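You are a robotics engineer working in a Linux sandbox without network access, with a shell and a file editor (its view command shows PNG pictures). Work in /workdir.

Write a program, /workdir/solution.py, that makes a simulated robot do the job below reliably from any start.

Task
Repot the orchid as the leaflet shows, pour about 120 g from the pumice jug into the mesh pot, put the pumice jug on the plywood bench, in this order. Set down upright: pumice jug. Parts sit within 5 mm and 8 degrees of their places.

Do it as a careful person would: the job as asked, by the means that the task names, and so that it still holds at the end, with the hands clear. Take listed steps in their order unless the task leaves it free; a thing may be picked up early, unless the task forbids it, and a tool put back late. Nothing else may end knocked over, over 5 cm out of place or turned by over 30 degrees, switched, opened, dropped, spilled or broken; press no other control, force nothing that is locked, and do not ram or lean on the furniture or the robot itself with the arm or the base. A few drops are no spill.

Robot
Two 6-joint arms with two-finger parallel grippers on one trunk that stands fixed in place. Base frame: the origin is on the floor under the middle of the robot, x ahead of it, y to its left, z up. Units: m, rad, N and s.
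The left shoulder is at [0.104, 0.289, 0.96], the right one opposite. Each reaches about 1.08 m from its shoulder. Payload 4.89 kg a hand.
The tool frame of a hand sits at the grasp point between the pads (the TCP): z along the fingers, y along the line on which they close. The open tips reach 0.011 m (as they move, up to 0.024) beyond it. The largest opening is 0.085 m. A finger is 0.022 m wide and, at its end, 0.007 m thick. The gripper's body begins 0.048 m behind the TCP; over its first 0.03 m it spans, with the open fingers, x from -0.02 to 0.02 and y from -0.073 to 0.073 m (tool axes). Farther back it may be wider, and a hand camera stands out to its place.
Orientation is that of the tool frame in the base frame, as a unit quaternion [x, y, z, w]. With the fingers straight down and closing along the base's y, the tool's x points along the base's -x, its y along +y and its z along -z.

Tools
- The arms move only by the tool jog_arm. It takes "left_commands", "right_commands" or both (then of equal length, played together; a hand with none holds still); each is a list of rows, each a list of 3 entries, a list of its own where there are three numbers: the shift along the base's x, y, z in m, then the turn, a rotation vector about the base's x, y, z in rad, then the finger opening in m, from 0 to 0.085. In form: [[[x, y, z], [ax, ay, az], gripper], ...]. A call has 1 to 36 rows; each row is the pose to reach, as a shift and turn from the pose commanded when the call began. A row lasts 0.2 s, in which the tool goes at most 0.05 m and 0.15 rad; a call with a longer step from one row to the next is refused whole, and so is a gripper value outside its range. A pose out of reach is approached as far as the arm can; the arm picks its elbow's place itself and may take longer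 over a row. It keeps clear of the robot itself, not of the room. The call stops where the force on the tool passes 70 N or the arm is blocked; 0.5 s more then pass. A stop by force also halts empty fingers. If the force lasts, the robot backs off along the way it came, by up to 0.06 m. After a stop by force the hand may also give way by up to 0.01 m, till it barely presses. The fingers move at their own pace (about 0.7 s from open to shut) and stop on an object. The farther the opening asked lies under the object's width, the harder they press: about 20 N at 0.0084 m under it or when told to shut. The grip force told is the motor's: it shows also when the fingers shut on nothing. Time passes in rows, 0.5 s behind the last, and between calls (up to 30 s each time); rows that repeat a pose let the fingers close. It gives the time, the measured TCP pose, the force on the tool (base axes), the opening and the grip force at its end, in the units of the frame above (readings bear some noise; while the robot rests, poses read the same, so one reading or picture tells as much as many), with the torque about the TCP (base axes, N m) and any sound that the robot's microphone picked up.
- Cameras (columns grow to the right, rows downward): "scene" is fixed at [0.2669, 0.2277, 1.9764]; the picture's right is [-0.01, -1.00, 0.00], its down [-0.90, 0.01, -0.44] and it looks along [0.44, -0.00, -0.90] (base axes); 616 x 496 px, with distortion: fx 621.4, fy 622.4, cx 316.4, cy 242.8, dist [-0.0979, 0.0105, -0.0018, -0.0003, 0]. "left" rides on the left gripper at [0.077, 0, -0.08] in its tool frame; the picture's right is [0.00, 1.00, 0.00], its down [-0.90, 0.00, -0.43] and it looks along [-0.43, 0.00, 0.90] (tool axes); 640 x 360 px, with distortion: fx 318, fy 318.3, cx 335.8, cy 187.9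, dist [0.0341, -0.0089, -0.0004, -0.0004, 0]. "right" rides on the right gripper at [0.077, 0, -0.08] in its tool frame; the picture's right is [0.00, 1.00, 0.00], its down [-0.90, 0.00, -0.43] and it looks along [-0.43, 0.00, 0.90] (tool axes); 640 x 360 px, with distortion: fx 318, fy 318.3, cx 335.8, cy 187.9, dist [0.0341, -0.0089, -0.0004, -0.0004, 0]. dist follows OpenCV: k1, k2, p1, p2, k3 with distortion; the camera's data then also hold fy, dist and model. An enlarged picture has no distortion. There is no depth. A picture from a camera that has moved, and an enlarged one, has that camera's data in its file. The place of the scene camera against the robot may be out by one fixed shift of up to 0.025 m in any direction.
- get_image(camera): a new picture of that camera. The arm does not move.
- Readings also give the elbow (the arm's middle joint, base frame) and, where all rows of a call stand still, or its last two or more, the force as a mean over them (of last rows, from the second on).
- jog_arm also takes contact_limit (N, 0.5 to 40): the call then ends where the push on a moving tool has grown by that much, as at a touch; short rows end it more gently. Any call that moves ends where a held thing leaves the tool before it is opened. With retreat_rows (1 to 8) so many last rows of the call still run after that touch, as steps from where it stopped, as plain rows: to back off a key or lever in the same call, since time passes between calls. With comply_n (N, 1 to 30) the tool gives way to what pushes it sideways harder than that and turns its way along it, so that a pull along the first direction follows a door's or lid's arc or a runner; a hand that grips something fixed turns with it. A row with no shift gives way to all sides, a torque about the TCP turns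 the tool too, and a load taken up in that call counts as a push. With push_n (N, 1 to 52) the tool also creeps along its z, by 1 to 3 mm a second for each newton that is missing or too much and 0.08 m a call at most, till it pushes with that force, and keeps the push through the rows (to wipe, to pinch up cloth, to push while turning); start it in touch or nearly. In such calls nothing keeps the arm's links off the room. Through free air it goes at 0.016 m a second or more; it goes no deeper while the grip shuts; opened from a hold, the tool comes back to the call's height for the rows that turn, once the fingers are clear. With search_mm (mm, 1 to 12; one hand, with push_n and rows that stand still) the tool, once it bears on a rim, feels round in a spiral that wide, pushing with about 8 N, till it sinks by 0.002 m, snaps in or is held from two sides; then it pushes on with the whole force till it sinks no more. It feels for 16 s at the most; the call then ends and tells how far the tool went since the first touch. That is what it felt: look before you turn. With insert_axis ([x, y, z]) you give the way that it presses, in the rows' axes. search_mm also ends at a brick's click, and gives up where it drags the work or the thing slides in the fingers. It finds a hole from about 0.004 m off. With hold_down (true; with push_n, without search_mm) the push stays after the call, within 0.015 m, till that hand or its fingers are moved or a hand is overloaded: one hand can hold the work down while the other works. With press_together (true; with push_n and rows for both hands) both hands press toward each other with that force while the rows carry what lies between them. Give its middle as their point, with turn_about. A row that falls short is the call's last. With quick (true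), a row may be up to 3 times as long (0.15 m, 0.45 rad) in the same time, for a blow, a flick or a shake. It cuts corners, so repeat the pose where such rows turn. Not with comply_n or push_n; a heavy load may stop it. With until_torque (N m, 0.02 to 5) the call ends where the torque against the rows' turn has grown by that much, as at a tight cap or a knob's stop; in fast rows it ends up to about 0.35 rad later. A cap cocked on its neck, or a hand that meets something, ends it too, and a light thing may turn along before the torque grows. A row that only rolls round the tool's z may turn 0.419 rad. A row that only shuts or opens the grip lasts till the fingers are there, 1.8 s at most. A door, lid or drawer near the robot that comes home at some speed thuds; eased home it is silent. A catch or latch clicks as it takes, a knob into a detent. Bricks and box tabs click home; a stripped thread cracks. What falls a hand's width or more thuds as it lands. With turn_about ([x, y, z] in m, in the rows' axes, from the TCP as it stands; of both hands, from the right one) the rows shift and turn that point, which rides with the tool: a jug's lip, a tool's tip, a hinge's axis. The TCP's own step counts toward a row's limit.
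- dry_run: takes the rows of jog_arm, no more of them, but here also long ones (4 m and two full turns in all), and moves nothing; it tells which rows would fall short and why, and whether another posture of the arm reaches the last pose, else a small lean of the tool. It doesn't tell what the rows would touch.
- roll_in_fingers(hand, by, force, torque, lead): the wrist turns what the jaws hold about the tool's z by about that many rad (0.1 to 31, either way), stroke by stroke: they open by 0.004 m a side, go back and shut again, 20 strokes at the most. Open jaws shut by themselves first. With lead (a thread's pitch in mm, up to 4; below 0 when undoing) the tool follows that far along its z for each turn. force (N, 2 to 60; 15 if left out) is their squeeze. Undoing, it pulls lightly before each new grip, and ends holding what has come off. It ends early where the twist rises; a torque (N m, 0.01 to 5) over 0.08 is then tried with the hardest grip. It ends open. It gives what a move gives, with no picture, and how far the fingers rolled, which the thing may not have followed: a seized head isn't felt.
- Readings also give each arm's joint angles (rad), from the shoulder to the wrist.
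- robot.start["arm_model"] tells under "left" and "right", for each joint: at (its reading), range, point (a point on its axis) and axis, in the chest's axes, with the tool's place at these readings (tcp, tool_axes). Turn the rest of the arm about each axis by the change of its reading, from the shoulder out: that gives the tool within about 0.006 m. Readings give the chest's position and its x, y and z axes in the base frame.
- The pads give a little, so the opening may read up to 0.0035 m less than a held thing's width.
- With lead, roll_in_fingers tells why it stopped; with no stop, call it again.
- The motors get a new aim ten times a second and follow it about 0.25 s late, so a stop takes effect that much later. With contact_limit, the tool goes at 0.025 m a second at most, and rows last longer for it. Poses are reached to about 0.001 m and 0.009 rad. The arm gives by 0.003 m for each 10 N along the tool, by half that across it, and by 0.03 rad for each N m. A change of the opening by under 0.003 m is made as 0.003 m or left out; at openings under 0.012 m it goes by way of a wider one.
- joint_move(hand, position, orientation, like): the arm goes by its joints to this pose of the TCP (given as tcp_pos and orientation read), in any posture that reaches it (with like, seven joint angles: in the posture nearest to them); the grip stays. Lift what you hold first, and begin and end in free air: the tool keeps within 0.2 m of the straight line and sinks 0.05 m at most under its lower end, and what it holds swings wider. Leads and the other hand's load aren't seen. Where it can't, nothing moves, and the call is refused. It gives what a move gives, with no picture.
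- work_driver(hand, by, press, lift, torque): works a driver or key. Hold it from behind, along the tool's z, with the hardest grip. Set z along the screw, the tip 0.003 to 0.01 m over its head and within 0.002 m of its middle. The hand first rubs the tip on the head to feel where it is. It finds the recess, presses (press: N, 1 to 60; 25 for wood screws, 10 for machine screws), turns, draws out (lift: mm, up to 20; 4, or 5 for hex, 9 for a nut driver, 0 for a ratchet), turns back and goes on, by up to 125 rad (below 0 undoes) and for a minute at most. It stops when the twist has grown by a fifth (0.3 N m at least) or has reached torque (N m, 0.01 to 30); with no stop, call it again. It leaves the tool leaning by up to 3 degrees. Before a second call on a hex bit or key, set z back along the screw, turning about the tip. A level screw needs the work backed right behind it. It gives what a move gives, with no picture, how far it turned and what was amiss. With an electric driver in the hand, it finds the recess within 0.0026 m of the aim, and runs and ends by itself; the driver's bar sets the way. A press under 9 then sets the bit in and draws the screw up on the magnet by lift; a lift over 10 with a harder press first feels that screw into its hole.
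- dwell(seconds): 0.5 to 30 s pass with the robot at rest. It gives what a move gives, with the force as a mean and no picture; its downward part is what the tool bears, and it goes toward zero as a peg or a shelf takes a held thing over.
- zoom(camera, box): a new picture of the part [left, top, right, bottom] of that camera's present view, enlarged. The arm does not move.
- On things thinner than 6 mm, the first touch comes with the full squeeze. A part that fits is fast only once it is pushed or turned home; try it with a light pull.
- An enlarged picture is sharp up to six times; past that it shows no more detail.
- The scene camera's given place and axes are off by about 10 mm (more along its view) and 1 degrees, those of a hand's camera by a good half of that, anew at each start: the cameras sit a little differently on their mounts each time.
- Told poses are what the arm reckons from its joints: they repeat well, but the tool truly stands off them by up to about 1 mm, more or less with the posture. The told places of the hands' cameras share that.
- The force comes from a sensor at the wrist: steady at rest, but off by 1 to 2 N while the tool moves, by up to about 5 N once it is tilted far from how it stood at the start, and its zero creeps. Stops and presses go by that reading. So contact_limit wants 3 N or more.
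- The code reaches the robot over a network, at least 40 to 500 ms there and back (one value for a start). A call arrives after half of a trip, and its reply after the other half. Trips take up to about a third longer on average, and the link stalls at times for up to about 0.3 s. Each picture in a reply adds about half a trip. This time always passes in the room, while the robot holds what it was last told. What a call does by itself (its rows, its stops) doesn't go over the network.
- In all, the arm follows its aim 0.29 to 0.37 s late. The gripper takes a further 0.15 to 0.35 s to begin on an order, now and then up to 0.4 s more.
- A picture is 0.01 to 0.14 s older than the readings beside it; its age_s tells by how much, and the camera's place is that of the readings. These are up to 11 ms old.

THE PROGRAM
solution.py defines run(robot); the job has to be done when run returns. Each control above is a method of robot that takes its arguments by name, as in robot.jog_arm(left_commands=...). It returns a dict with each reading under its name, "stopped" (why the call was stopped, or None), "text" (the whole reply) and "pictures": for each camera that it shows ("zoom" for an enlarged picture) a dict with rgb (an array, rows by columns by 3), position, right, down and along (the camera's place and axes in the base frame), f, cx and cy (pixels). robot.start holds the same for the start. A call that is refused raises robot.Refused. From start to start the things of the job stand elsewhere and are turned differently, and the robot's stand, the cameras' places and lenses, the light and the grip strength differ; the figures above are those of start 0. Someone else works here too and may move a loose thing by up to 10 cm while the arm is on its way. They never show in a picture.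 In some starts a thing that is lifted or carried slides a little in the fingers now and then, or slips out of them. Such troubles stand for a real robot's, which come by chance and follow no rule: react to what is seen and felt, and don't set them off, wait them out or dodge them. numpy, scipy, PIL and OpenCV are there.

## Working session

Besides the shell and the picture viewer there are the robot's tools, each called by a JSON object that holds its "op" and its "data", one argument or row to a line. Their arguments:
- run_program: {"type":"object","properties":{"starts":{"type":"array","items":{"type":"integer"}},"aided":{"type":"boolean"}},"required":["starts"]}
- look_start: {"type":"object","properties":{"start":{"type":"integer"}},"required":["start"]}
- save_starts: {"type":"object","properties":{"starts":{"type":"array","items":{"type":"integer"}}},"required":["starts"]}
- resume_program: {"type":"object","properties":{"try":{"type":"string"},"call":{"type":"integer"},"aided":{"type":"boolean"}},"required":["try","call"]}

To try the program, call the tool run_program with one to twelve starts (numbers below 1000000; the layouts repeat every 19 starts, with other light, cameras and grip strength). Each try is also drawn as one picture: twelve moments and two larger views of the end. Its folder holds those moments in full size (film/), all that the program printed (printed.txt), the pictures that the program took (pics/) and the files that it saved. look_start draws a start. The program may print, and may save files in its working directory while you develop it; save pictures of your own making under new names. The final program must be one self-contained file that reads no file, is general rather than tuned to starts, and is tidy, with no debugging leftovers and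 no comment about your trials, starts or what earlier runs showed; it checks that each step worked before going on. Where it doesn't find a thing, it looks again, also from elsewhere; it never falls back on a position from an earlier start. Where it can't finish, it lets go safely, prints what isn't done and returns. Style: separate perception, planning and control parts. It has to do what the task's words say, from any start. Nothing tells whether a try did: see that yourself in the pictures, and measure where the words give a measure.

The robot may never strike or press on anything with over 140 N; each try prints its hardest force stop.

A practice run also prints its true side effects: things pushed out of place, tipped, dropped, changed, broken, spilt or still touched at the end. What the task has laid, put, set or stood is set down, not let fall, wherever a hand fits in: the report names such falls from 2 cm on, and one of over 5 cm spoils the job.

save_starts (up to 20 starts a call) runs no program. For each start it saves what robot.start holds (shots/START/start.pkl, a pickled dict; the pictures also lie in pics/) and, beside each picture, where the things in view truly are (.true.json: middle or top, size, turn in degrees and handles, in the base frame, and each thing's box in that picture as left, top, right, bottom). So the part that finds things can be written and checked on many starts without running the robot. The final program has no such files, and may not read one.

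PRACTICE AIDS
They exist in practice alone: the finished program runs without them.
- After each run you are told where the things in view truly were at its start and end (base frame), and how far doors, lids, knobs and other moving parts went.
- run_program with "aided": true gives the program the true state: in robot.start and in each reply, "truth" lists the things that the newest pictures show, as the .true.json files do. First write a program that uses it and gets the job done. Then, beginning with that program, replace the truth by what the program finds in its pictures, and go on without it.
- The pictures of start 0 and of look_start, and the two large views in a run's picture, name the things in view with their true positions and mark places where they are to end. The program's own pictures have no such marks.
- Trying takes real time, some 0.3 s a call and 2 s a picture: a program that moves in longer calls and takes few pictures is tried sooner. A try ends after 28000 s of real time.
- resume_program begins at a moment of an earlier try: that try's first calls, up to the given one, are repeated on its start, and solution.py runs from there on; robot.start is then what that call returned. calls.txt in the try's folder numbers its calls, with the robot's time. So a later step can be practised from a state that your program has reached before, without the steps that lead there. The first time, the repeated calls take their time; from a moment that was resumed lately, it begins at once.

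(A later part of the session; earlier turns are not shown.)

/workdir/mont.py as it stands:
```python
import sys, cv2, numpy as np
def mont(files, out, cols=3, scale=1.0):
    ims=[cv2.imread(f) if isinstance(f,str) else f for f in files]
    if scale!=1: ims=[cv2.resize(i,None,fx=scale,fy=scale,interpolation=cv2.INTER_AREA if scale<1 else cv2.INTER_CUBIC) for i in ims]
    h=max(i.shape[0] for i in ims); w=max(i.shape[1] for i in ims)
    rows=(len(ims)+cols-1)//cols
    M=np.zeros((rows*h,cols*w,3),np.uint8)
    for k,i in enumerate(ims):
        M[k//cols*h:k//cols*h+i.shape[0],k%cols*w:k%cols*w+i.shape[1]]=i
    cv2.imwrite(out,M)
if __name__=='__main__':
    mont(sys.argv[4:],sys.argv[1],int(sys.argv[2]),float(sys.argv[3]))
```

{"op": "run_program", "data": {
  "starts": [2,3,5,7,8,9,11,16],
  "aided": true
}}

```text
start 2: the program ran to its end; ended at 22 s after 12 calls; force stops 0; side effects: rp orchid is still touched; picture: runs/009_start2/film.png
truly, at the start (base frame, m): pot riser middle [0.613, 0.027, 0.75], turned -88.0 degrees; mesh pot middle [0.849, -0.107, 0.793], turned -166.0 degrees; air cone middle [0.916, 0.288, 0.764], turned 63.0 degrees; potbound orchid middle [0.735, 0.388, 0.869], turned -103.0 degrees; green cane middle [0.638, 0.348, 0.846], turned -90.0 degrees; water level gauge middle [0.635, 0.301, 0.791], turned -90.0 degrees; yellow name tag middle [0.636, 0.251, 0.791], turned -90.0 degrees; pumice jug middle [0.636, -0.101, 0.803], turned 180.0 degrees; plywood bench top [0.86, -0.179, 0.74], turned -90.0 degrees; outgrown clear pot middle [0.734, 0.384, 0.776], turned -103.0 degrees; glazed cover pot middle [0.78, 0.161, 0.798], turned -90.0 degrees; green riser middle [0.65, -0.306, 0.807], turned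 -90.0 degrees; red riser middle [0.65, -0.254, 0.784], turned -90.0 degrees
truly, at the end (base frame, m): pot riser middle [0.613, 0.027, 0.75], turned -88.0 degrees; mesh pot middle [0.849, -0.107, 0.793], turned -166.0 degrees; air cone middle [0.916, 0.288, 0.764], turned 63.0 degrees; potbound orchid middle [0.738, 0.387, 0.989], turned -102.0 degrees; green cane middle [0.638, 0.348, 0.846], turned -90.0 degrees; water level gauge middle [0.635, 0.301, 0.791], turned -90.0 degrees; yellow name tag middle [0.636, 0.251, 0.791], turned -90.0 degrees; pumice jug middle [0.636, -0.101, 0.803], turned 180.0 degrees; plywood bench top [0.86, -0.179, 0.74], turned -90.0 degrees; outgrown clear pot middle [0.737, 0.383, 0.776], turned -102.0 degrees; glazed cover pot middle [0.78, 0.161, 0.798], turned -90.0 degrees
RES -0.012 0.197 before ex 0.0 ey 0.0 ez 0.0 yaw 0.0 tilt 0 w 0.0605
grip 14.3 [0.7394, 0.395, 0.9374] F [-0.27, 0.1, 0.48] T [-0.04, -0.05, 0.02] w 0.0281 30.8 []
RES -0.012 0.197 up ex -0.7 ey 2.9 ez -1.0 yaw 1.0 tilt 0 w 0.0281
RES -0.012 0.197 moved ex -0.7 ey 2.9 ez 0.0 yaw 1.0 tilt 0 w 0.0281

start 3: the program ran to its end; ended at 19 s after 12 calls; force stops 0; side effects: rp orchid is still touched; picture: runs/009_start3/film.png
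truly, at the start (base frame, m): pot riser middle [0.538, 0.013, 0.75], turned 180.0 degrees; mesh pot middle [0.756, -0.029, 0.793], turned 69.0 degrees; air cone middle [0.592, 0.475, 0.764], turned -160.0 degrees; potbound orchid middle [0.728, 0.379, 0.869], turned -61.0 degrees; green cane middle [0.588, 0.349, 0.846], turned -90.0 degrees; water level gauge middle [0.585, 0.301, 0.791], turned -90.0 degrees; yellow name tag middle [0.586, 0.251, 0.791], turned -90.0 degrees; pumice jug middle [0.578, -0.152, 0.803], turned 20.0 degrees; plywood bench top [0.81, -0.179, 0.74], turned -90.0 degrees; green riser middle [0.6, -0.306, 0.807], turned -90.0 degrees; red riser middle [0.6, -0.254, 0.784], turned -90.0 degrees; blue riser middle [0.6, -0.358, 0.799], turned -90.0 degrees
truly, at the end (base frame, m): pot riser middle [0.538, 0.013, 0.75], turned 180.0 degrees; mesh pot middle [0.756, -0.029, 0.793], turned 69.0 degrees; air cone middle [0.592, 0.475, 0.764], turned -160.0 degrees; potbound orchid middle [0.73, 0.38, 0.989], turned -60.0 degrees; green cane middle [0.588, 0.349, 0.846], turned -90.0 degrees; water level gauge middle [0.585, 0.301, 0.791], turned -90.0 degrees; yellow name tag middle [0.586, 0.251, 0.791], turned -90.0 degrees; pumice jug middle [0.578, -0.152, 0.803], turned 20.0 degrees; plywood bench top [0.81, -0.179, 0.74], turned -90.0 degrees; outgrown clear pot middle [0.734, 0.378, 0.776], turned -61.0 degrees; glazed cover pot middle [0.73, 0.161, 0.798], turned -90.0 degrees; leaflet middle [1.026, 0.179, 0.873], turned -92.0 degrees; yellow riser middle [0.6, -0.41, 0.792], turned -90.0 degrees; blue riser middle [0.6, -0.358, 0.799], turned -90.0 degrees; green riser middle [0.6, -0.306, 0.807], turned -90.0 degrees; pressure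 gauge middle [0.6, -0.462, 0.771], turned -90.0 degrees
RES -0.005 0.197 before ex 0.0 ey 0.0 ez 0.0 yaw 0.0 tilt 0 w 0.0605
grip 12.5 [0.7295, 0.3807, 0.9371] F [-0.17, 0.04, 0.49] T [-0.01, 0.05, 0.02] w 0.0285 40.7 []
RES -0.005 0.197 up ex 0.6 ey 3.1 ez 0.0 yaw 1.0 tilt 0 w 0.0285
RES -0.005 0.197 moved ex 0.1 ey 2.2 ez 0.0 yaw 1.0 tilt 0 w 0.0285

start 5: the program ran to its end; ended at 19 s after 12 calls; force stops 0; side effects: rp orchid is still touched; picture: runs/009_start5/film.png
truly, at the start (base frame, m): pot riser middle [0.55, -0.034, 0.75], turned 100.0 degrees; mesh pot middle [0.784, -0.007, 0.793], turned -177.0 degrees; air cone middle [0.647, 0.148, 0.764], turned -56.0 degrees; potbound orchid middle [0.736, 0.34, 0.869], turned -72.0 degrees; green cane middle [0.638, 0.349, 0.846], turned -90.0 degrees; water level gauge middle [0.635, 0.301, 0.791], turned -90.0 degrees; yellow name tag middle [0.636, 0.251, 0.791], turned -90.0 degrees; pumice jug middle [0.735, -0.147, 0.803], turned 6.0 degrees; plywood bench top [0.86, -0.179, 0.74], turned -90.0 degrees; green riser middle [0.65, -0.306, 0.807], turned -90.0 degrees; red riser middle [0.65, -0.254, 0.784], turned -90.0 degrees; blue riser middle [0.65, -0.358, 0.799], turned -90.0 degrees; yellow riser middle [0.65, -0.41, 0.792], turned -90.0 degrees
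truly, at the end (base frame, m): pot riser middle [0.55, -0.034, 0.75], turned 100.0 degrees; mesh pot middle [0.784, -0.007, 0.793], turned -177.0 degrees; air cone middle [0.647, 0.148, 0.764], turned -56.0 degrees; potbound orchid middle [0.744, 0.34, 0.99], turned -77.0 degrees; green cane middle [0.638, 0.349, 0.846], turned -90.0 degrees; water level gauge middle [0.635, 0.301, 0.791], turned -90.0 degrees; yellow name tag middle [0.636, 0.251, 0.791], turned -90.0 degrees; pumice jug middle [0.735, -0.147, 0.803], turned 6.0 degrees; plywood bench top [0.86, -0.179, 0.74], turned -90.0 degrees; outgrown clear pot middle [0.752, 0.336, 0.776], turned -73.0 degrees; glazed cover pot middle [0.78, 0.161, 0.798], turned -90.0 degrees; leaflet middle [0.993, 0.219, 0.873], turned -97.0 degrees
RES 0.003 0.197 before ex 0.0 ey 0.0 ez 0.0 yaw 0.0 tilt 0 w 0.0605
grip 13.0 [0.7395, 0.3337, 0.9377] F [-0.2, -0.01, 1.68] T [-0.02, 0.2, 0.03] w 0.0268 29.0 []
RES 0.003 0.197 up ex 2.8 ey 8.6 ez -1.0 yaw -5.0 tilt 4 w 0.026
RES 0.003 0.197 moved ex 2.5 ey 7.6 ez 1.0 yaw -5.0 tilt 4 w 0.026

start 7: the program ran to its end; ended at 23 s after 12 calls; force stops 0; side effects: rp orchid is still touched; picture: runs/009_start7/film.png
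truly, at the start (base frame, m): pot riser middle [0.528, 0.074, 0.75], turned -95.0 degrees; mesh pot middle [0.685, -0.109, 0.793], turned -75.0 degrees; air cone middle [0.626, 0.027, 0.764], turned -89.0 degrees; potbound orchid middle [0.733, 0.372, 0.869], turned -122.0 degrees; green cane middle [0.538, 0.349, 0.846], turned -90.0 degrees; water level gauge middle [0.535, 0.301, 0.791], turned -90.0 degrees; yellow name tag middle [0.536, 0.251, 0.791], turned -90.0 degrees; pumice jug middle [0.454, -0.132, 0.803], turned -119.0 degrees; plywood bench top [0.76, -0.179, 0.74], turned -90.0 degrees; glazed cover pot middle [0.68, 0.161, 0.798], turned -90.0 degrees; outgrown clear pot middle [0.731, 0.368, 0.776], turned -122.0 degrees; green riser middle [0.55, -0.306, 0.807], turned -90.0 degrees; red riser middle [0.55, -0.254, 0.784], turned -90.0 degrees
truly, at the end (base frame, m): pot riser middle [0.528, 0.074, 0.75], turned -95.0 degrees; mesh pot middle [0.685, -0.109, 0.793], turned -75.0 degrees; air cone middle [0.626, 0.027, 0.764], turned -89.0 degrees; potbound orchid middle [0.735, 0.371, 0.989], turned -122.0 degrees; green cane middle [0.538, 0.349, 0.846], turned -90.0 degrees; water level gauge middle [0.535, 0.301, 0.791], turned -90.0 degrees; yellow name tag middle [0.536, 0.251, 0.791], turned -90.0 degrees; pumice jug middle [0.454, -0.132, 0.803], turned -119.0 degrees; plywood bench top [0.76, -0.179, 0.74], turned -90.0 degrees; outgrown clear pot middle [0.731, 0.368, 0.776], turned -122.0 degrees; glazed cover pot middle [0.68, 0.161, 0.798], turned -90.0 degrees; yellow riser middle [0.55, -0.41, 0.792], turned -90.0 degrees; blue riser middle [0.55, -0.358, 0.799], turned -90.0 degrees; green riser middle [0.55, -0.306, 0.807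], turned -90.0 degrees; pressure gauge middle [0.55, -0.462, 0.771], turned -90.0 degrees; leaflet middle [0.977, 0.078, 0.873], turned -94.0 degrees
RES 0.011 0.197 before ex 0.0 ey 0.0 ez 0.0 yaw 0.0 tilt 0 w 0.0605
grip 15.0 [0.7263, 0.3582, 0.9372] F [-0.21, -0.02, 0.58] T [0.0, 0.03, 0.03] w 0.0269 37.1 []
RES 0.011 0.197 up ex 0.3 ey 1.4 ez 0.0 yaw 0.0 tilt 0 w 0.0269
RES 0.011 0.197 moved ex -0.2 ey 2.2 ez 0.0 yaw 0.0 tilt 0 w 0.0269

start 8: the program ran to its end; ended at 19 s after 12 calls; force stops 0; side effects: rp orchid is still touched; picture: runs/009_start8/film.png
truly, at the start (base frame, m): pot riser middle [0.501, 0.01, 0.75], turned -35.0 degrees; mesh pot middle [0.708, -0.065, 0.793], turned 175.0 degrees; air cone middle [0.483, 0.226, 0.764], turned -15.0 degrees; potbound orchid middle [0.763, 0.454, 0.869], turned -80.0 degrees; green cane middle [0.538, 0.399, 0.846], turned -90.0 degrees; water level gauge middle [0.535, 0.351, 0.791], turned -90.0 degrees; yellow name tag middle [0.536, 0.301, 0.791], turned -90.0 degrees; pumice jug middle [0.694, 0.069, 0.803], turned -1.0 degrees; outgrown clear pot middle [0.764, 0.45, 0.776], turned -80.0 degrees; red riser middle [0.55, -0.204, 0.784], turned -90.0 degrees; green riser middle [0.55, -0.256, 0.807], turned -90.0 degrees; glazed cover pot middle [0.68, 0.211, 0.798], turned -90.0 degrees; blue riser middle [0.55, -0.308, 0.799], turned -90.0 degrees
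truly, at the end (base frame, m): pot riser middle [0.501, 0.01, 0.75], turned -35.0 degrees; mesh pot middle [0.708, -0.065, 0.793], turned 175.0 degrees; air cone middle [0.483, 0.226, 0.764], turned -15.0 degrees; potbound orchid middle [0.764, 0.454, 0.989], turned -80.0 degrees; green cane middle [0.538, 0.399, 0.846], turned -90.0 degrees; water level gauge middle [0.535, 0.351, 0.791], turned -90.0 degrees; yellow name tag middle [0.536, 0.301, 0.791], turned -90.0 degrees; pumice jug middle [0.694, 0.069, 0.803], turned -1.0 degrees; plywood bench top [0.76, -0.129, 0.74], turned -90.0 degrees; outgrown clear pot middle [0.764, 0.45, 0.776], turned -80.0 degrees; glazed cover pot middle [0.68, 0.211, 0.798], turned -90.0 degrees; leaflet middle [0.963, 0.161, 0.873], turned -82.0 degrees; yellow riser middle [0.55, -0.36, 0.792], turned -90.0 degrees; pressure gauge middle [0.55, -0.412, 0.771], turned -90.0 degrees; blue riser middle [0.55, -0.308, 0.799], turned -90.0 degrees; green riser middle [0.55, -0.256, 0.807], turned -90.0 degrees
RES 0.02 0.197 before ex 0.0 ey 0.0 ez 0.0 yaw 0.0 tilt 0 w 0.0605
grip 13.3 [0.7688, 0.4305, 0.9376] F [-0.24, 0.19, 0.54] T [-0.05, -0.01, 0.0] w 0.0269 30.6 []
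RES 0.02 0.197 up ex 0.2 ey 1.0 ez -1.0 yaw 0.0 tilt 0 w 0.0269
RES 0.02 0.197 moved ex 0.2 ey 1.0 ez 0.0 yaw 0.0 tilt 0 w 0.0269

start 9: the program ran to its end; ended at 20 s after 12 calls; force stops 0; side effects: rp orchid is still touched; picture: runs/009_start9/film.png
truly, at the start (base frame, m): pot riser middle [0.504, 0.096, 0.75], turned -126.0 degrees; mesh pot middle [0.7, -0.133, 0.793], turned 71.0 degrees; air cone middle [0.461, 0.234, 0.764], turned 88.0 degrees; potbound orchid middle [0.724, 0.372, 0.869], turned -97.0 degrees; green cane middle [0.538, 0.349, 0.846], turned -90.0 degrees; water level gauge middle [0.535, 0.301, 0.791], turned -90.0 degrees; yellow name tag middle [0.536, 0.251, 0.791], turned -90.0 degrees; pumice jug middle [0.511, -0.156, 0.803], turned 167.0 degrees; green riser middle [0.55, -0.306, 0.807], turned -90.0 degrees; red riser middle [0.55, -0.254, 0.784], turned -90.0 degrees; blue riser middle [0.55, -0.358, 0.799], turned -90.0 degrees; outgrown clear pot middle [0.724, 0.368, 0.776], turned -97.0 degrees; yellow mist nozzle middle [0.68, -0.244, 0.755], turned -90.0 degrees; yellow riser middle [0.55, -0.41, 0.792], turned -90.0 degrees; green mist nozzle middle [0.68, -0.299, 0.755], turned -90.0 degrees
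truly, at the end (base frame, m): pot riser middle [0.504, 0.096, 0.75], turned -126.0 degrees; mesh pot middle [0.7, -0.133, 0.793], turned 71.0 degrees; air cone middle [0.461, 0.234, 0.764], turned 88.0 degrees; potbound orchid middle [0.727, 0.373, 0.989], turned -97.0 degrees; green cane middle [0.538, 0.349, 0.846], turned -90.0 degrees; water level gauge middle [0.535, 0.301, 0.791], turned -90.0 degrees; yellow name tag middle [0.536, 0.251, 0.791], turned -90.0 degrees; pumice jug middle [0.511, -0.156, 0.803], turned 167.0 degrees; plywood bench top [0.76, -0.179, 0.74], turned -90.0 degrees; outgrown clear pot middle [0.725, 0.368, 0.776], turned -97.0 degrees; glazed cover pot middle [0.68, 0.161, 0.798], turned -90.0 degrees; yellow riser middle [0.55, -0.41, 0.792], turned -90.0 degrees; blue riser middle [0.55, -0.358, 0.799], turned -90.0 degrees; green riser middle [0.55, -0.306, 0.807], turned -90.0 degrees; pressure gauge middle [0.55, -0.462, 0.771], turned -90.0 degrees; leaflet middle [0.937, 0.068, 0.873], turned -78.0 degrees
RES -0.005 0.21 before ex 0.0 ey 0.0 ez 0.0 yaw 0.0 tilt 0 w 0.0603
grip 13.8 [0.7261, 0.3725, 0.9501] F [-0.08, 0.31, 0.12] T [-0.03, 0.08, 0.01] w 0.0287 32.1 []
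RES -0.005 0.21 up ex -0.2 ey 2.0 ez 0.0 yaw 0.0 tilt 0 w 0.0287
RES -0.005 0.21 moved ex -1.4 ey 2.9 ez 0.0 yaw 0.0 tilt 0 w 0.0287

start 11: the program ran to its end; ended at 20 s after 12 calls; force stops 0; side effects: rp orchid is still touched; picture: runs/009_start11/film.png
truly, at the start (base frame, m): pot riser middle [0.649, -0.005, 0.75], turned 52.0 degrees; mesh pot middle [0.802, 0.0, 0.793], turned -4.0 degrees; air cone middle [0.617, 0.156, 0.764], turned 55.0 degrees; potbound orchid middle [0.736, 0.392, 0.869], turned -122.0 degrees; green cane middle [0.638, 0.349, 0.846], turned -90.0 degrees; water level gauge middle [0.635, 0.301, 0.791], turned -90.0 degrees; yellow name tag middle [0.636, 0.251, 0.791], turned -90.0 degrees; pumice jug middle [0.618, -0.142, 0.803], turned 177.0 degrees; plywood bench top [0.86, -0.179, 0.74], turned -90.0 degrees
truly, at the end (base frame, m): pot riser middle [0.649, -0.005, 0.75], turned 52.0 degrees; mesh pot middle [0.802, 0.0, 0.793], turned -4.0 degrees; air cone middle [0.617, 0.156, 0.764], turned 55.0 degrees; potbound orchid middle [0.74, 0.39, 0.989], turned -127.0 degrees; green cane middle [0.638, 0.349, 0.846], turned -90.0 degrees; water level gauge middle [0.635, 0.301, 0.791], turned -90.0 degrees; yellow name tag middle [0.636, 0.251, 0.791], turned -90.0 degrees; pumice jug middle [0.618, -0.142, 0.803], turned 177.0 degrees; plywood bench top [0.86, -0.179, 0.74], turned -90.0 degrees; outgrown clear pot middle [0.737, 0.387, 0.776], turned -121.0 degrees; glazed cover pot middle [0.78, 0.161, 0.798], turned -90.0 degrees
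RES 0.003 0.21 before ex 0.0 ey 0.0 ez 0.0 yaw 0.0 tilt 0 w 0.0605
grip 14.5 [0.7334, 0.3846, 0.9502] F [-0.16, 0.32, 0.8] T [0.08, 0.09, 0.0] w 0.0264 29.3 []
RES 0.003 0.21 up ex 0.1 ey 3.6 ez 0.0 yaw -5.0 tilt 1 w 0.0264
RES 0.003 0.21 moved ex -0.4 ey 4.5 ez 0.0 yaw -5.0 tilt 1 w 0.0264

start 16: the program ran to its end; ended at 21 s after 12 calls; force stops 0; side effects: rp orchid is still touched; picture: runs/009_start16/film.png
truly, at the start (base frame, m): pot riser middle [0.596, 0.01, 0.75], turned -8.0 degrees; mesh pot middle [0.764, -0.059, 0.793], turned 92.0 degrees; air cone middle [0.559, 0.143, 0.764], turned 42.0 degrees; potbound orchid middle [0.73, 0.391, 0.869], turned -119.0 degrees; green cane middle [0.588, 0.348, 0.846], turned -90.0 degrees; water level gauge middle [0.585, 0.301, 0.791], turned -90.0 degrees; yellow name tag middle [0.586, 0.251, 0.791], turned -90.0 degrees; pumice jug middle [0.57, -0.152, 0.803], turned -130.0 degrees; plywood bench top [0.81, -0.179, 0.74], turned -90.0 degrees; green riser middle [0.6, -0.306, 0.807], turned -90.0 degrees; red riser middle [0.6, -0.254, 0.784], turned -90.0 degrees; blue riser middle [0.6, -0.358, 0.799], turned -90.0 degrees; glazed cover pot middle [0.73, 0.161, 0.798], turned -90.0 degrees; yellow riser middle [0.6, -0.41, 0.792], turned -90.0 degrees
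truly, at the end (base frame, m): pot riser middle [0.596, 0.01, 0.75], turned -8.0 degrees; mesh pot middle [0.764, -0.059, 0.793], turned 92.0 degrees; air cone middle [0.559, 0.143, 0.764], turned 42.0 degrees; potbound orchid middle [0.73, 0.391, 0.989], turned -119.0 degrees; green cane middle [0.588, 0.348, 0.846], turned -90.0 degrees; water level gauge middle [0.585, 0.301, 0.791], turned -90.0 degrees; yellow name tag middle [0.586, 0.251, 0.791], turned -90.0 degrees; pumice jug middle [0.57, -0.152, 0.803], turned -130.0 degrees; plywood bench top [0.81, -0.179, 0.74], turned -90.0 degrees; outgrown clear pot middle [0.728, 0.387, 0.776], turned -119.0 degrees; glazed cover pot middle [0.73, 0.161, 0.798], turned -90.0 degrees; leaflet middle [0.992, 0.237, 0.873], turned -94.0 degrees; yellow riser middle [0.6, -0.41, 0.792], turned -90.0 degrees; blue riser middle [0.6, -0.358, 0.799], turned -90.0 degrees; green riser middle [0.6, -0.306, 0.807], turned -90.0 degrees; pressure gauge middle [0.6, -0.462, 0.771], turned -90.0 degrees
RES 0.011 0.21 before ex 0.0 ey 0.0 ez 0.0 yaw 0.0 tilt 0 w 0.0605
grip 14.3 [0.7245, 0.3762, 0.9501] F [-0.33, 0.48, 0.87] T [-0.09, -0.09, 0.03] w 0.0269 34.7 []
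RES 0.011 0.21 up ex 0.4 ey 1.4 ez 0.0 yaw 0.0 tilt 0 w 0.0269
RES 0.011 0.21 moved ex 0.0 ey 0.0 ez 0.0 yaw 0.0 tilt 0 w 0.0269
```

```bash
cd /workdir; grep -ah "RES\|STOP" runs/0{09,1?}_*/printed.txt; python3 mont.py /tmp/a.png 4 0.7 runs/0{09,1?}_*/h.png
```

```text
RES 0.003 0.21 before ex 0.0 ey 0.0 ez 0.0 yaw 0.0 tilt 0 w 0.0605
RES 0.003 0.21 up ex 0.1 ey 3.6 ez 0.0 yaw -5.0 tilt 1 w 0.0264
RES 0.003 0.21 moved ex -0.4 ey 4.5 ez 0.0 yaw -5.0 tilt 1 w 0.0264
RES 0.011 0.21 before ex 0.0 ey 0.0 ez 0.0 yaw 0.0 tilt 0 w 0.0605
RES 0.011 0.21 up ex 0.4 ey 1.4 ez 0.0 yaw 0.0 tilt 0 w 0.0269
RES 0.011 0.21 moved ex 0.0 ey 0.0 ez 0.0 yaw 0.0 tilt 0 w 0.0269
RES -0.012 0.197 before ex 0.0 ey 0.0 ez 0.0 yaw 0.0 tilt 0 w 0.0605
RES -0.012 0.197 up ex -0.7 ey 2.9 ez -1.0 yaw 1.0 tilt 0 w 0.0281
RES -0.012 0.197 moved ex -0.7 ey 2.9 ez 0.0 yaw 1.0 tilt 0 w 0.0281
RES -0.005 0.197 before ex 0.0 ey 0.0 ez 0.0 yaw 0.0 tilt 0 w 0.0605
RES -0.005 0.197 up ex 0.6 ey 3.1 ez 0.0 yaw 1.0 tilt 0 w 0.0285
RES -0.005 0.197 moved ex 0.1 ey 2.2 ez 0.0 yaw 1.0 tilt 0 w 0.0285
RES 0.003 0.197 before ex 0.0 ey 0.0 ez 0.0 yaw 0.0 tilt 0 w 0.0605
RES 0.003 0.197 up ex 2.8 ey 8.6 ez -1.0 yaw -5.0 tilt 4 w 0.026
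RES 0.003 0.197 moved ex 2.5 ey 7.6 ez 1.0 yaw -5.0 tilt 4 w 0.026
RES 0.011 0.197 before ex 0.0 ey 0.0 ez 0.0 yaw 0.0 tilt 0 w 0.0605
RES 0.011 0.197 up ex 0.3 ey 1.4 ez 0.0 yaw 0.0 tilt 0 w 0.0269
RES 0.011 0.197 moved ex -0.2 ey 2.2 ez 0.0 yaw 0.0 tilt 0 w 0.0269
RES 0.02 0.197 before ex 0.0 ey 0.0 ez 0.0 yaw 0.0 tilt 0 w 0.0605
RES 0.02 0.197 up ex 0.2 ey 1.0 ez -1.0 yaw 0.0 tilt 0 w 0.0269
RES 0.02 0.197 moved ex 0.2 ey 1.0 ez 0.0 yaw 0.0 tilt 0 w 0.0269
RES -0.005 0.21 before ex 0.0 ey 0.0 ez 0.0 yaw 0.0 tilt 0 w 0.0603
RES -0.005 0.21 up ex -0.2 ey 2.0 ez 0.0 yaw 0.0 tilt 0 w 0.0287
RES -0.005 0.21 moved ex -1.4 ey 2.9 ez 0.0 yaw 0.0 tilt 0 w 0.0287grep: runs/01?_*/printed.txt: No such file or directory
[ WARN:0@0.044] global loadsave.cpp:275 findDecoder imread_('runs/01?_*/h.png'): can't open/read file: check file path/integrity
Traceback (most recent call last):
  File "/workdir/mont.py", line 12, in <module>
    mont(sys.argv[4:],sys.argv[1],int(sys.argv[2]),float(sys.argv[3]))
    ~~~~^^^^^^^^^^^^^^^^^^^^^^^^^^^^^^^^^^^^^^^^^^^^^^^^^^^^^^^^^^^^^^
  File "/workdir/mont.py", line 4, in mont
    if scale!=1: ims=[cv2.resize(i,None,fx=scale,fy=scale,interpolation=cv2.INTER_AREA if scale<1 else cv2.INTER_CUBIC) for i in ims]
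                      ~~~~~~~~~~^^^^^^^^^^^^^^^^^^^^^^^^^^^^^^^^^^^^^^^^^^^^^^^^^^^^^^^^^^^^^^^^^^^^^^^^^^^^^^^^^^^^^^^
cv2.error: OpenCV(4.12.0) /io/opencv/modules/imgproc/src/resize.cpp:4208: error: (-215:Assertion failed) !ssize.empty() in function 'resize'
```

```bash
cd /workdir; ls; ls dev; wc -l dev/*.py; cat dev/lib0.py; cat dev/vis0.py
```

```text
dev
mont.py
pics
runs
shots
solution.py
start0
ba0.py
ba1.py
e1.py
e2.py
e3.py
e4.py
e5.py
e6.py
lib0.py
meas.py
orch1.py
vis0.py
   29 dev/ba0.py
   25 dev/ba1.py
   24 dev/e1.py
   22 dev/e2.py
   29 dev/e3.py
   10 dev/e4.py
   24 dev/e5.py
   12 dev/e6.py
   83 dev/lib0.py
   19 dev/meas.py
   26 dev/orch1.py
   63 dev/vis0.py
  366 total
import numpy as np, cv2, pickle, time
from scipy.spatial.transform import Rotation as Rot
np.set_printoptions(precision=4, suppress=True, linewidth=200)
DOWN = np.array([[-1.,0,0],[0,1,0],[0,0,-1]])
def Rz(d): return Rot.from_euler('z', d, degrees=True).as_matrix()
def Ry(d): return Rot.from_euler('y', d, degrees=True).as_matrix()
def Rx(d): return Rot.from_euler('x', d, degrees=True).as_matrix()
class Dev:
    def __init__(s, robot):
        s.r = robot; s.last = robot.start; s.n = 0
        s.grip = {h: min(0.085, robot.start[h+'_grip_width']) for h in ('left','right')}
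        s.truth = {}
        s.upd(robot.start)
    def upd(s, r):
        if 'left_tcp_pos' in r: s.last = r
        for t in r.get('truth', []) or []: s.truth[t['name']] = t
        return r
    def pose(s, h):
        return np.array(s.last[h+'_tcp_pos']), Rot.from_quat(s.last[h+'_orientation']).as_matrix()
    def move(s, h, p=None, R=None, g=None, step=0.045, turn=0.14, hold=0, **kw):
        if g is not None: s.grip[h] = g
        p0, R0 = s.pose(h)
        p = p0 if p is None else np.array(p, float); R = R0 if R is None else R
        rv = Rot.from_matrix(R @ R0.T).as_rotvec(); d = p - p0
        n = max(1, int(np.ceil(max(np.linalg.norm(d)/step, np.linalg.norm(rv)/turn))))
        k0 = 0
        while k0 < n:
            m = min(36-hold, n-k0)
            rows = [[list(map(float, d*k/n)), list(map(float, rv*k/n)), float(s.grip[h])] for k in range(1, m+1)]
            if k0+m == n: rows += [rows[-1]]*hold
            r = s.upd(s.r.jog_arm(**{h+'_commands': rows}, **kw)); k0 += m
            if r['stopped']: print('STOP', r['stopped'][:75]); break
        return r
    def show(s, h, tag=''):
        L = s.last
        print(tag, 't', L['time'], 'p', L[h+'_tcp_pos'], 'q', L[h+'_orientation'], 'F', L[h+'_wrist_force'], 'T', L[h+'_wrist_torque'], 'w', L[h+'_grip_width'], L[h+'_finger_force'], 'J', L[h+'_joint angles'])
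    def pic(s, cam, name, box=None):
        r = s.upd(s.r.zoom(camera=cam, box=[int(b) for b in box]) if box is not None else s.r.get_image(camera=cam))
        p = r['pictures']['zoom' if box is not None else cam]
        cv2.imwrite(name+'.png', p['rgb'][..., ::-1])
        d = {k: v for k, v in p.items() if k != 'rgb'}
        d['pose'] = {h: s.pose(h) for h in ('left','right')}; d['truth'] = dict(s.truth); d['cam'] = cam
        d['grip'] = {h: s.last[h+'_grip_width'] for h in ('left','right')}
        pickle.dump(d, open(name+'.pkl', 'wb'))
        return p
    def campose(s, cam):
        if cam == 'scene': return s.r.start['pictures']['scene']
        p, R = s.pose(cam)
        a = np.radians(25.6)
        return dict(position=p+R@[0.077,0,-0.08], right=R@[0,1,0], down=R@[-np.cos(a),0,-np.sin(a)], along=R@[-np.sin(a),0,np.cos(a)], f=318., cx=335.8, cy=187.9)
    def zoom_at(s, cam, name, P, half):
        c = s.campose(cam); d = np.array(P)-c['position']; z = d@c['along']
        u = c['cx']+c['f']*(d@c['right'])/z; v = c['cy']+c['f']*(d@c['down'])/z
        W, H = (616, 496) if cam == 'scene' else (640, 360)
        hh = max(half*c['f']/z, H/12); hw = hh*W/H
        hh = min(hh, H/2); hw = min(hw, W/2)
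        u = np.clip(u, hw, W-hw); v = np.clip(v, hh, H-hh)
        return s.pic(cam, name, [u-hw, v-hh, u+hw, v+hh])
    def T(s, name): return np.array(s.truth[name]['centre'])
    def see(s, name):
        for cam in ('scene','left'):
            r = s.upd(s.r.get_image(camera=cam))
            for t in r['truth']:
                if t['name']==name: print('   TRUTH', name, t['centre'], t['yaw'], t['tilt'], t['foot_top_z']); return t
        print('   not seen', name)
    def go(s, h, p, R=None, tag='', **kw):
        r = s.move(h, p, R, hold=2, **kw)
        for i in range(3):
            if not r['stopped'] and np.linalg.norm(s.pose(h)[0]-p)>0.003: print('again', r['text'][-200:] if i==2 else ''); r = s.move(h, p, R, hold=2, **kw)
        if tag: s.brief(h, tag)
        return r
    def brief(s, h, tag=''):
        L = s.last; print(tag, L['time'], L[h+'_tcp_pos'], 'F', L.get(h+'_mean force', L[h+'_wrist_force']), 'T', L[h+'_wrist_torque'], 'w', L[h+'_grip_width'], L[h+'_finger_force'], [l for l in L['text'].split('\n') if 'sound' in l or 'hear' in l])
    def shut(s, h, g, tag='grip'):
        s.grip[h]=g; s.upd(s.r.jog_arm(**{h+'_commands':[[[0,0,0],[0,0,0],g]]*4})); s.brief(h, tag)
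def u(a): return np.array([np.cos(np.radians(a)), np.sin(np.radians(a)), 0])
Z = np.array([0,0,1.])
def look(P, eye, up):
    """tool pose that puts the hand camera at eye, looking at P, picture top toward up"""
    al=np.array(P,float)-eye; al/=np.linalg.norm(al); dn=-np.array(up,float); dn-=al*(dn@al); dn/=np.linalg.norm(dn); rt=np.cross(dn,al)
    a=np.radians(25.6); M=np.column_stack([[0,1,0],[-np.cos(a),0,-np.sin(a)],[-np.sin(a),0,np.cos(a)]])
    R=np.column_stack([rt,dn,al])@M.T
    return np.array(eye)-R@[0.077,0,-0.08], R
import numpy as np, cv2, pickle
from scipy.spatial.transform import Rotation as Rot
from scipy.optimize import least_squares
from scipy.ndimage import map_coordinates
np.set_printoptions(precision=4, suppress=True, linewidth=200)
class View:
    def __init__(s, d, rgb, mount=None):
        s.rgb=rgb; s.p0=np.array(d['position'],float)
        U,_,Vt=np.linalg.svd(np.column_stack([d['right'],d['down'],d['along']])); s.R0=U@Vt
        s.f=np.array([d['f'],d.get('fy',d['f'])]); s.c=np.array([d['cx'],d['cy']]); s.dist=np.array(d.get('dist',[0]*5),float)
        s.d=d; s.set(np.zeros(6) if mount is None else mount)
    def set(s, m):
        s.p=s.p0+s.R0@m[:3]; s.R=s.R0@Rot.from_rotvec(m[3:]).as_matrix(); return s
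    def project(s,P):
        q=(np.asarray(P,float)-s.p)@s.R; x=q[...,0]/q[...,2]; y=q[...,1]/q[...,2]
        k1,k2,p1,p2,k3=s.dist; r2=x*x+y*y; g=1+r2*(k1+r2*(k2+r2*k3))
        return np.stack([x*g+2*p1*x*y+p2*(r2+2*x*x), y*g+p1*(r2+2*y*y)+2*p2*x*y],-1)*s.f+s.c
    def ray(s,uv):
        K=np.array([[s.f[0],0,s.c[0]],[0,s.f[1],s.c[1]],[0,0,1]])
        xy=cv2.undistortPoints(np.array(uv,float).reshape(-1,1,2),K,s.dist).reshape(-1,2)
        d=np.c_[xy,np.ones(len(xy))]@s.R.T
        return (d/np.linalg.norm(d,axis=1,keepdims=True)).reshape(np.shape(uv)[:-1]+(3,))
    def onz(s,uv,z):
        d=s.ray(uv); return s.p+d*((z-s.p[2])/d[...,2])[...,None]
    def plane(s,o,ex,ey,half,res):
        a=np.arange(-half[0],half[0]+res/2,res); b=np.arange(-half[1],half[1]+res/2,res)
        P=np.array(o)+a[None,:,None]*np.array(ex)+b[:,None,None]*np.array(ey)
        uv=s.project(P).astype(np.float32)
        return cv2.remap(s.rgb,uv[...,0],uv[...,1],cv2.INTER_CUBIC)
def load(n,m=None):
    return View(pickle.load(open(n+'.pkl','rb')), cv2.imread(n+'.png')[...,::-1].copy(), m)
def grid(im,half,res,step=0.01):
    im=np.ascontiguousarray(im[...,::-1]); ov=im.copy(); H,W=im.shape[:2]
    for k in range(-50,51):
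        x=int(round((k*step+half[0])/res)); y=int(round((k*step+half[1])/res)); col=(0,0,255) if k==0 else (255,255,0) if k%5==0 else (255,255,255)
        cv2.line(ov,(x,0),(x,H),col,1); cv2.line(ov,(0,y),(W,y),col,1)
    return cv2.addWeighted(im,0.7,ov,0.3,0)
def tri(views,uvs):
    A=np.zeros((3,3)); b=np.zeros(3)
    for v,uv in zip(views,uvs):
        d=v.ray(np.array(uv,float)); M=np.eye(3)-np.outer(d,d); A+=M; b+=M@v.p
    return np.linalg.solve(A,b)
def edges(v,P,T,pol,reach):
    uv=v.project(P); t=v.project(P+T*1e-4)-uv; t/=np.linalg.norm(t,axis=1,keepdims=True); n=np.c_[t[:,1],-t[:,0]]
    L=max(2.5,reach*v.f[0]/np.mean((P-v.p)@v.R[:,2])); s=np.arange(-L-1,L+1.01,0.5)
    if not hasattr(v,'sm'): v.sm=cv2.GaussianBlur(v.rgb.astype(np.float32),(0,0),0.8)
    prof=0
    for a in (-2,-1,0,1,2):
        q=(uv[:,None]+n[:,None]*s[None,:,None]+a*t[:,None]).astype(np.float32)
        prof=prof+cv2.remap(v.sm,q[...,0],q[...,1],cv2.INTER_CUBIC,borderMode=cv2.BORDER_REPLICATE)/5
    g=prof[:,2:]-prof[:,:-2]; s=s[1:-1]
    e=np.where(pol[:,None]==0,np.linalg.norm(g,axis=2)/1.7,pol[:,None]*g.mean(2))
    k=np.argmax(e[:,1:-1],1)+1; i=np.arange(len(P)); a,b,c=e[i,k-1],e[i,k],e[i,k+1]
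    H,W=v.rgb.shape[:2]
    ok=(b>=a)&(b>=c)&(b>3)&(uv[:,0]>4)&(uv[:,0]<W-5)&(uv[:,1]>4)&(uv[:,1]<H-5)
    off=s[k]+0.25*(a-c)/np.minimum(a-2*b+c,-1e-6)
    return uv+n*off[:,None],n,ok
def circ(x,y,z,r,n=90):
    a=np.linspace(0,2*np.pi,n,endpoint=False)
    return np.c_[x+r*np.cos(a),y+r*np.sin(a),np.full(n,z)],np.c_[-np.sin(a),np.cos(a),0*a]
def rect(x,y,z,ang,a,b,n=10):
    u=np.array([np.cos(ang),np.sin(ang),0]); w=np.array([-u[1],u[0],0]); c=np.array([x,y,z]); s=np.linspace(-.8,.8,n)[:,None]
    return np.r_[c+u*a+w*b*s,c+w*b-u*a*s,c-u*a-w*b*s,c-w*b+u*a*s],np.repeat([w,-u,-w,u],n,0)
```

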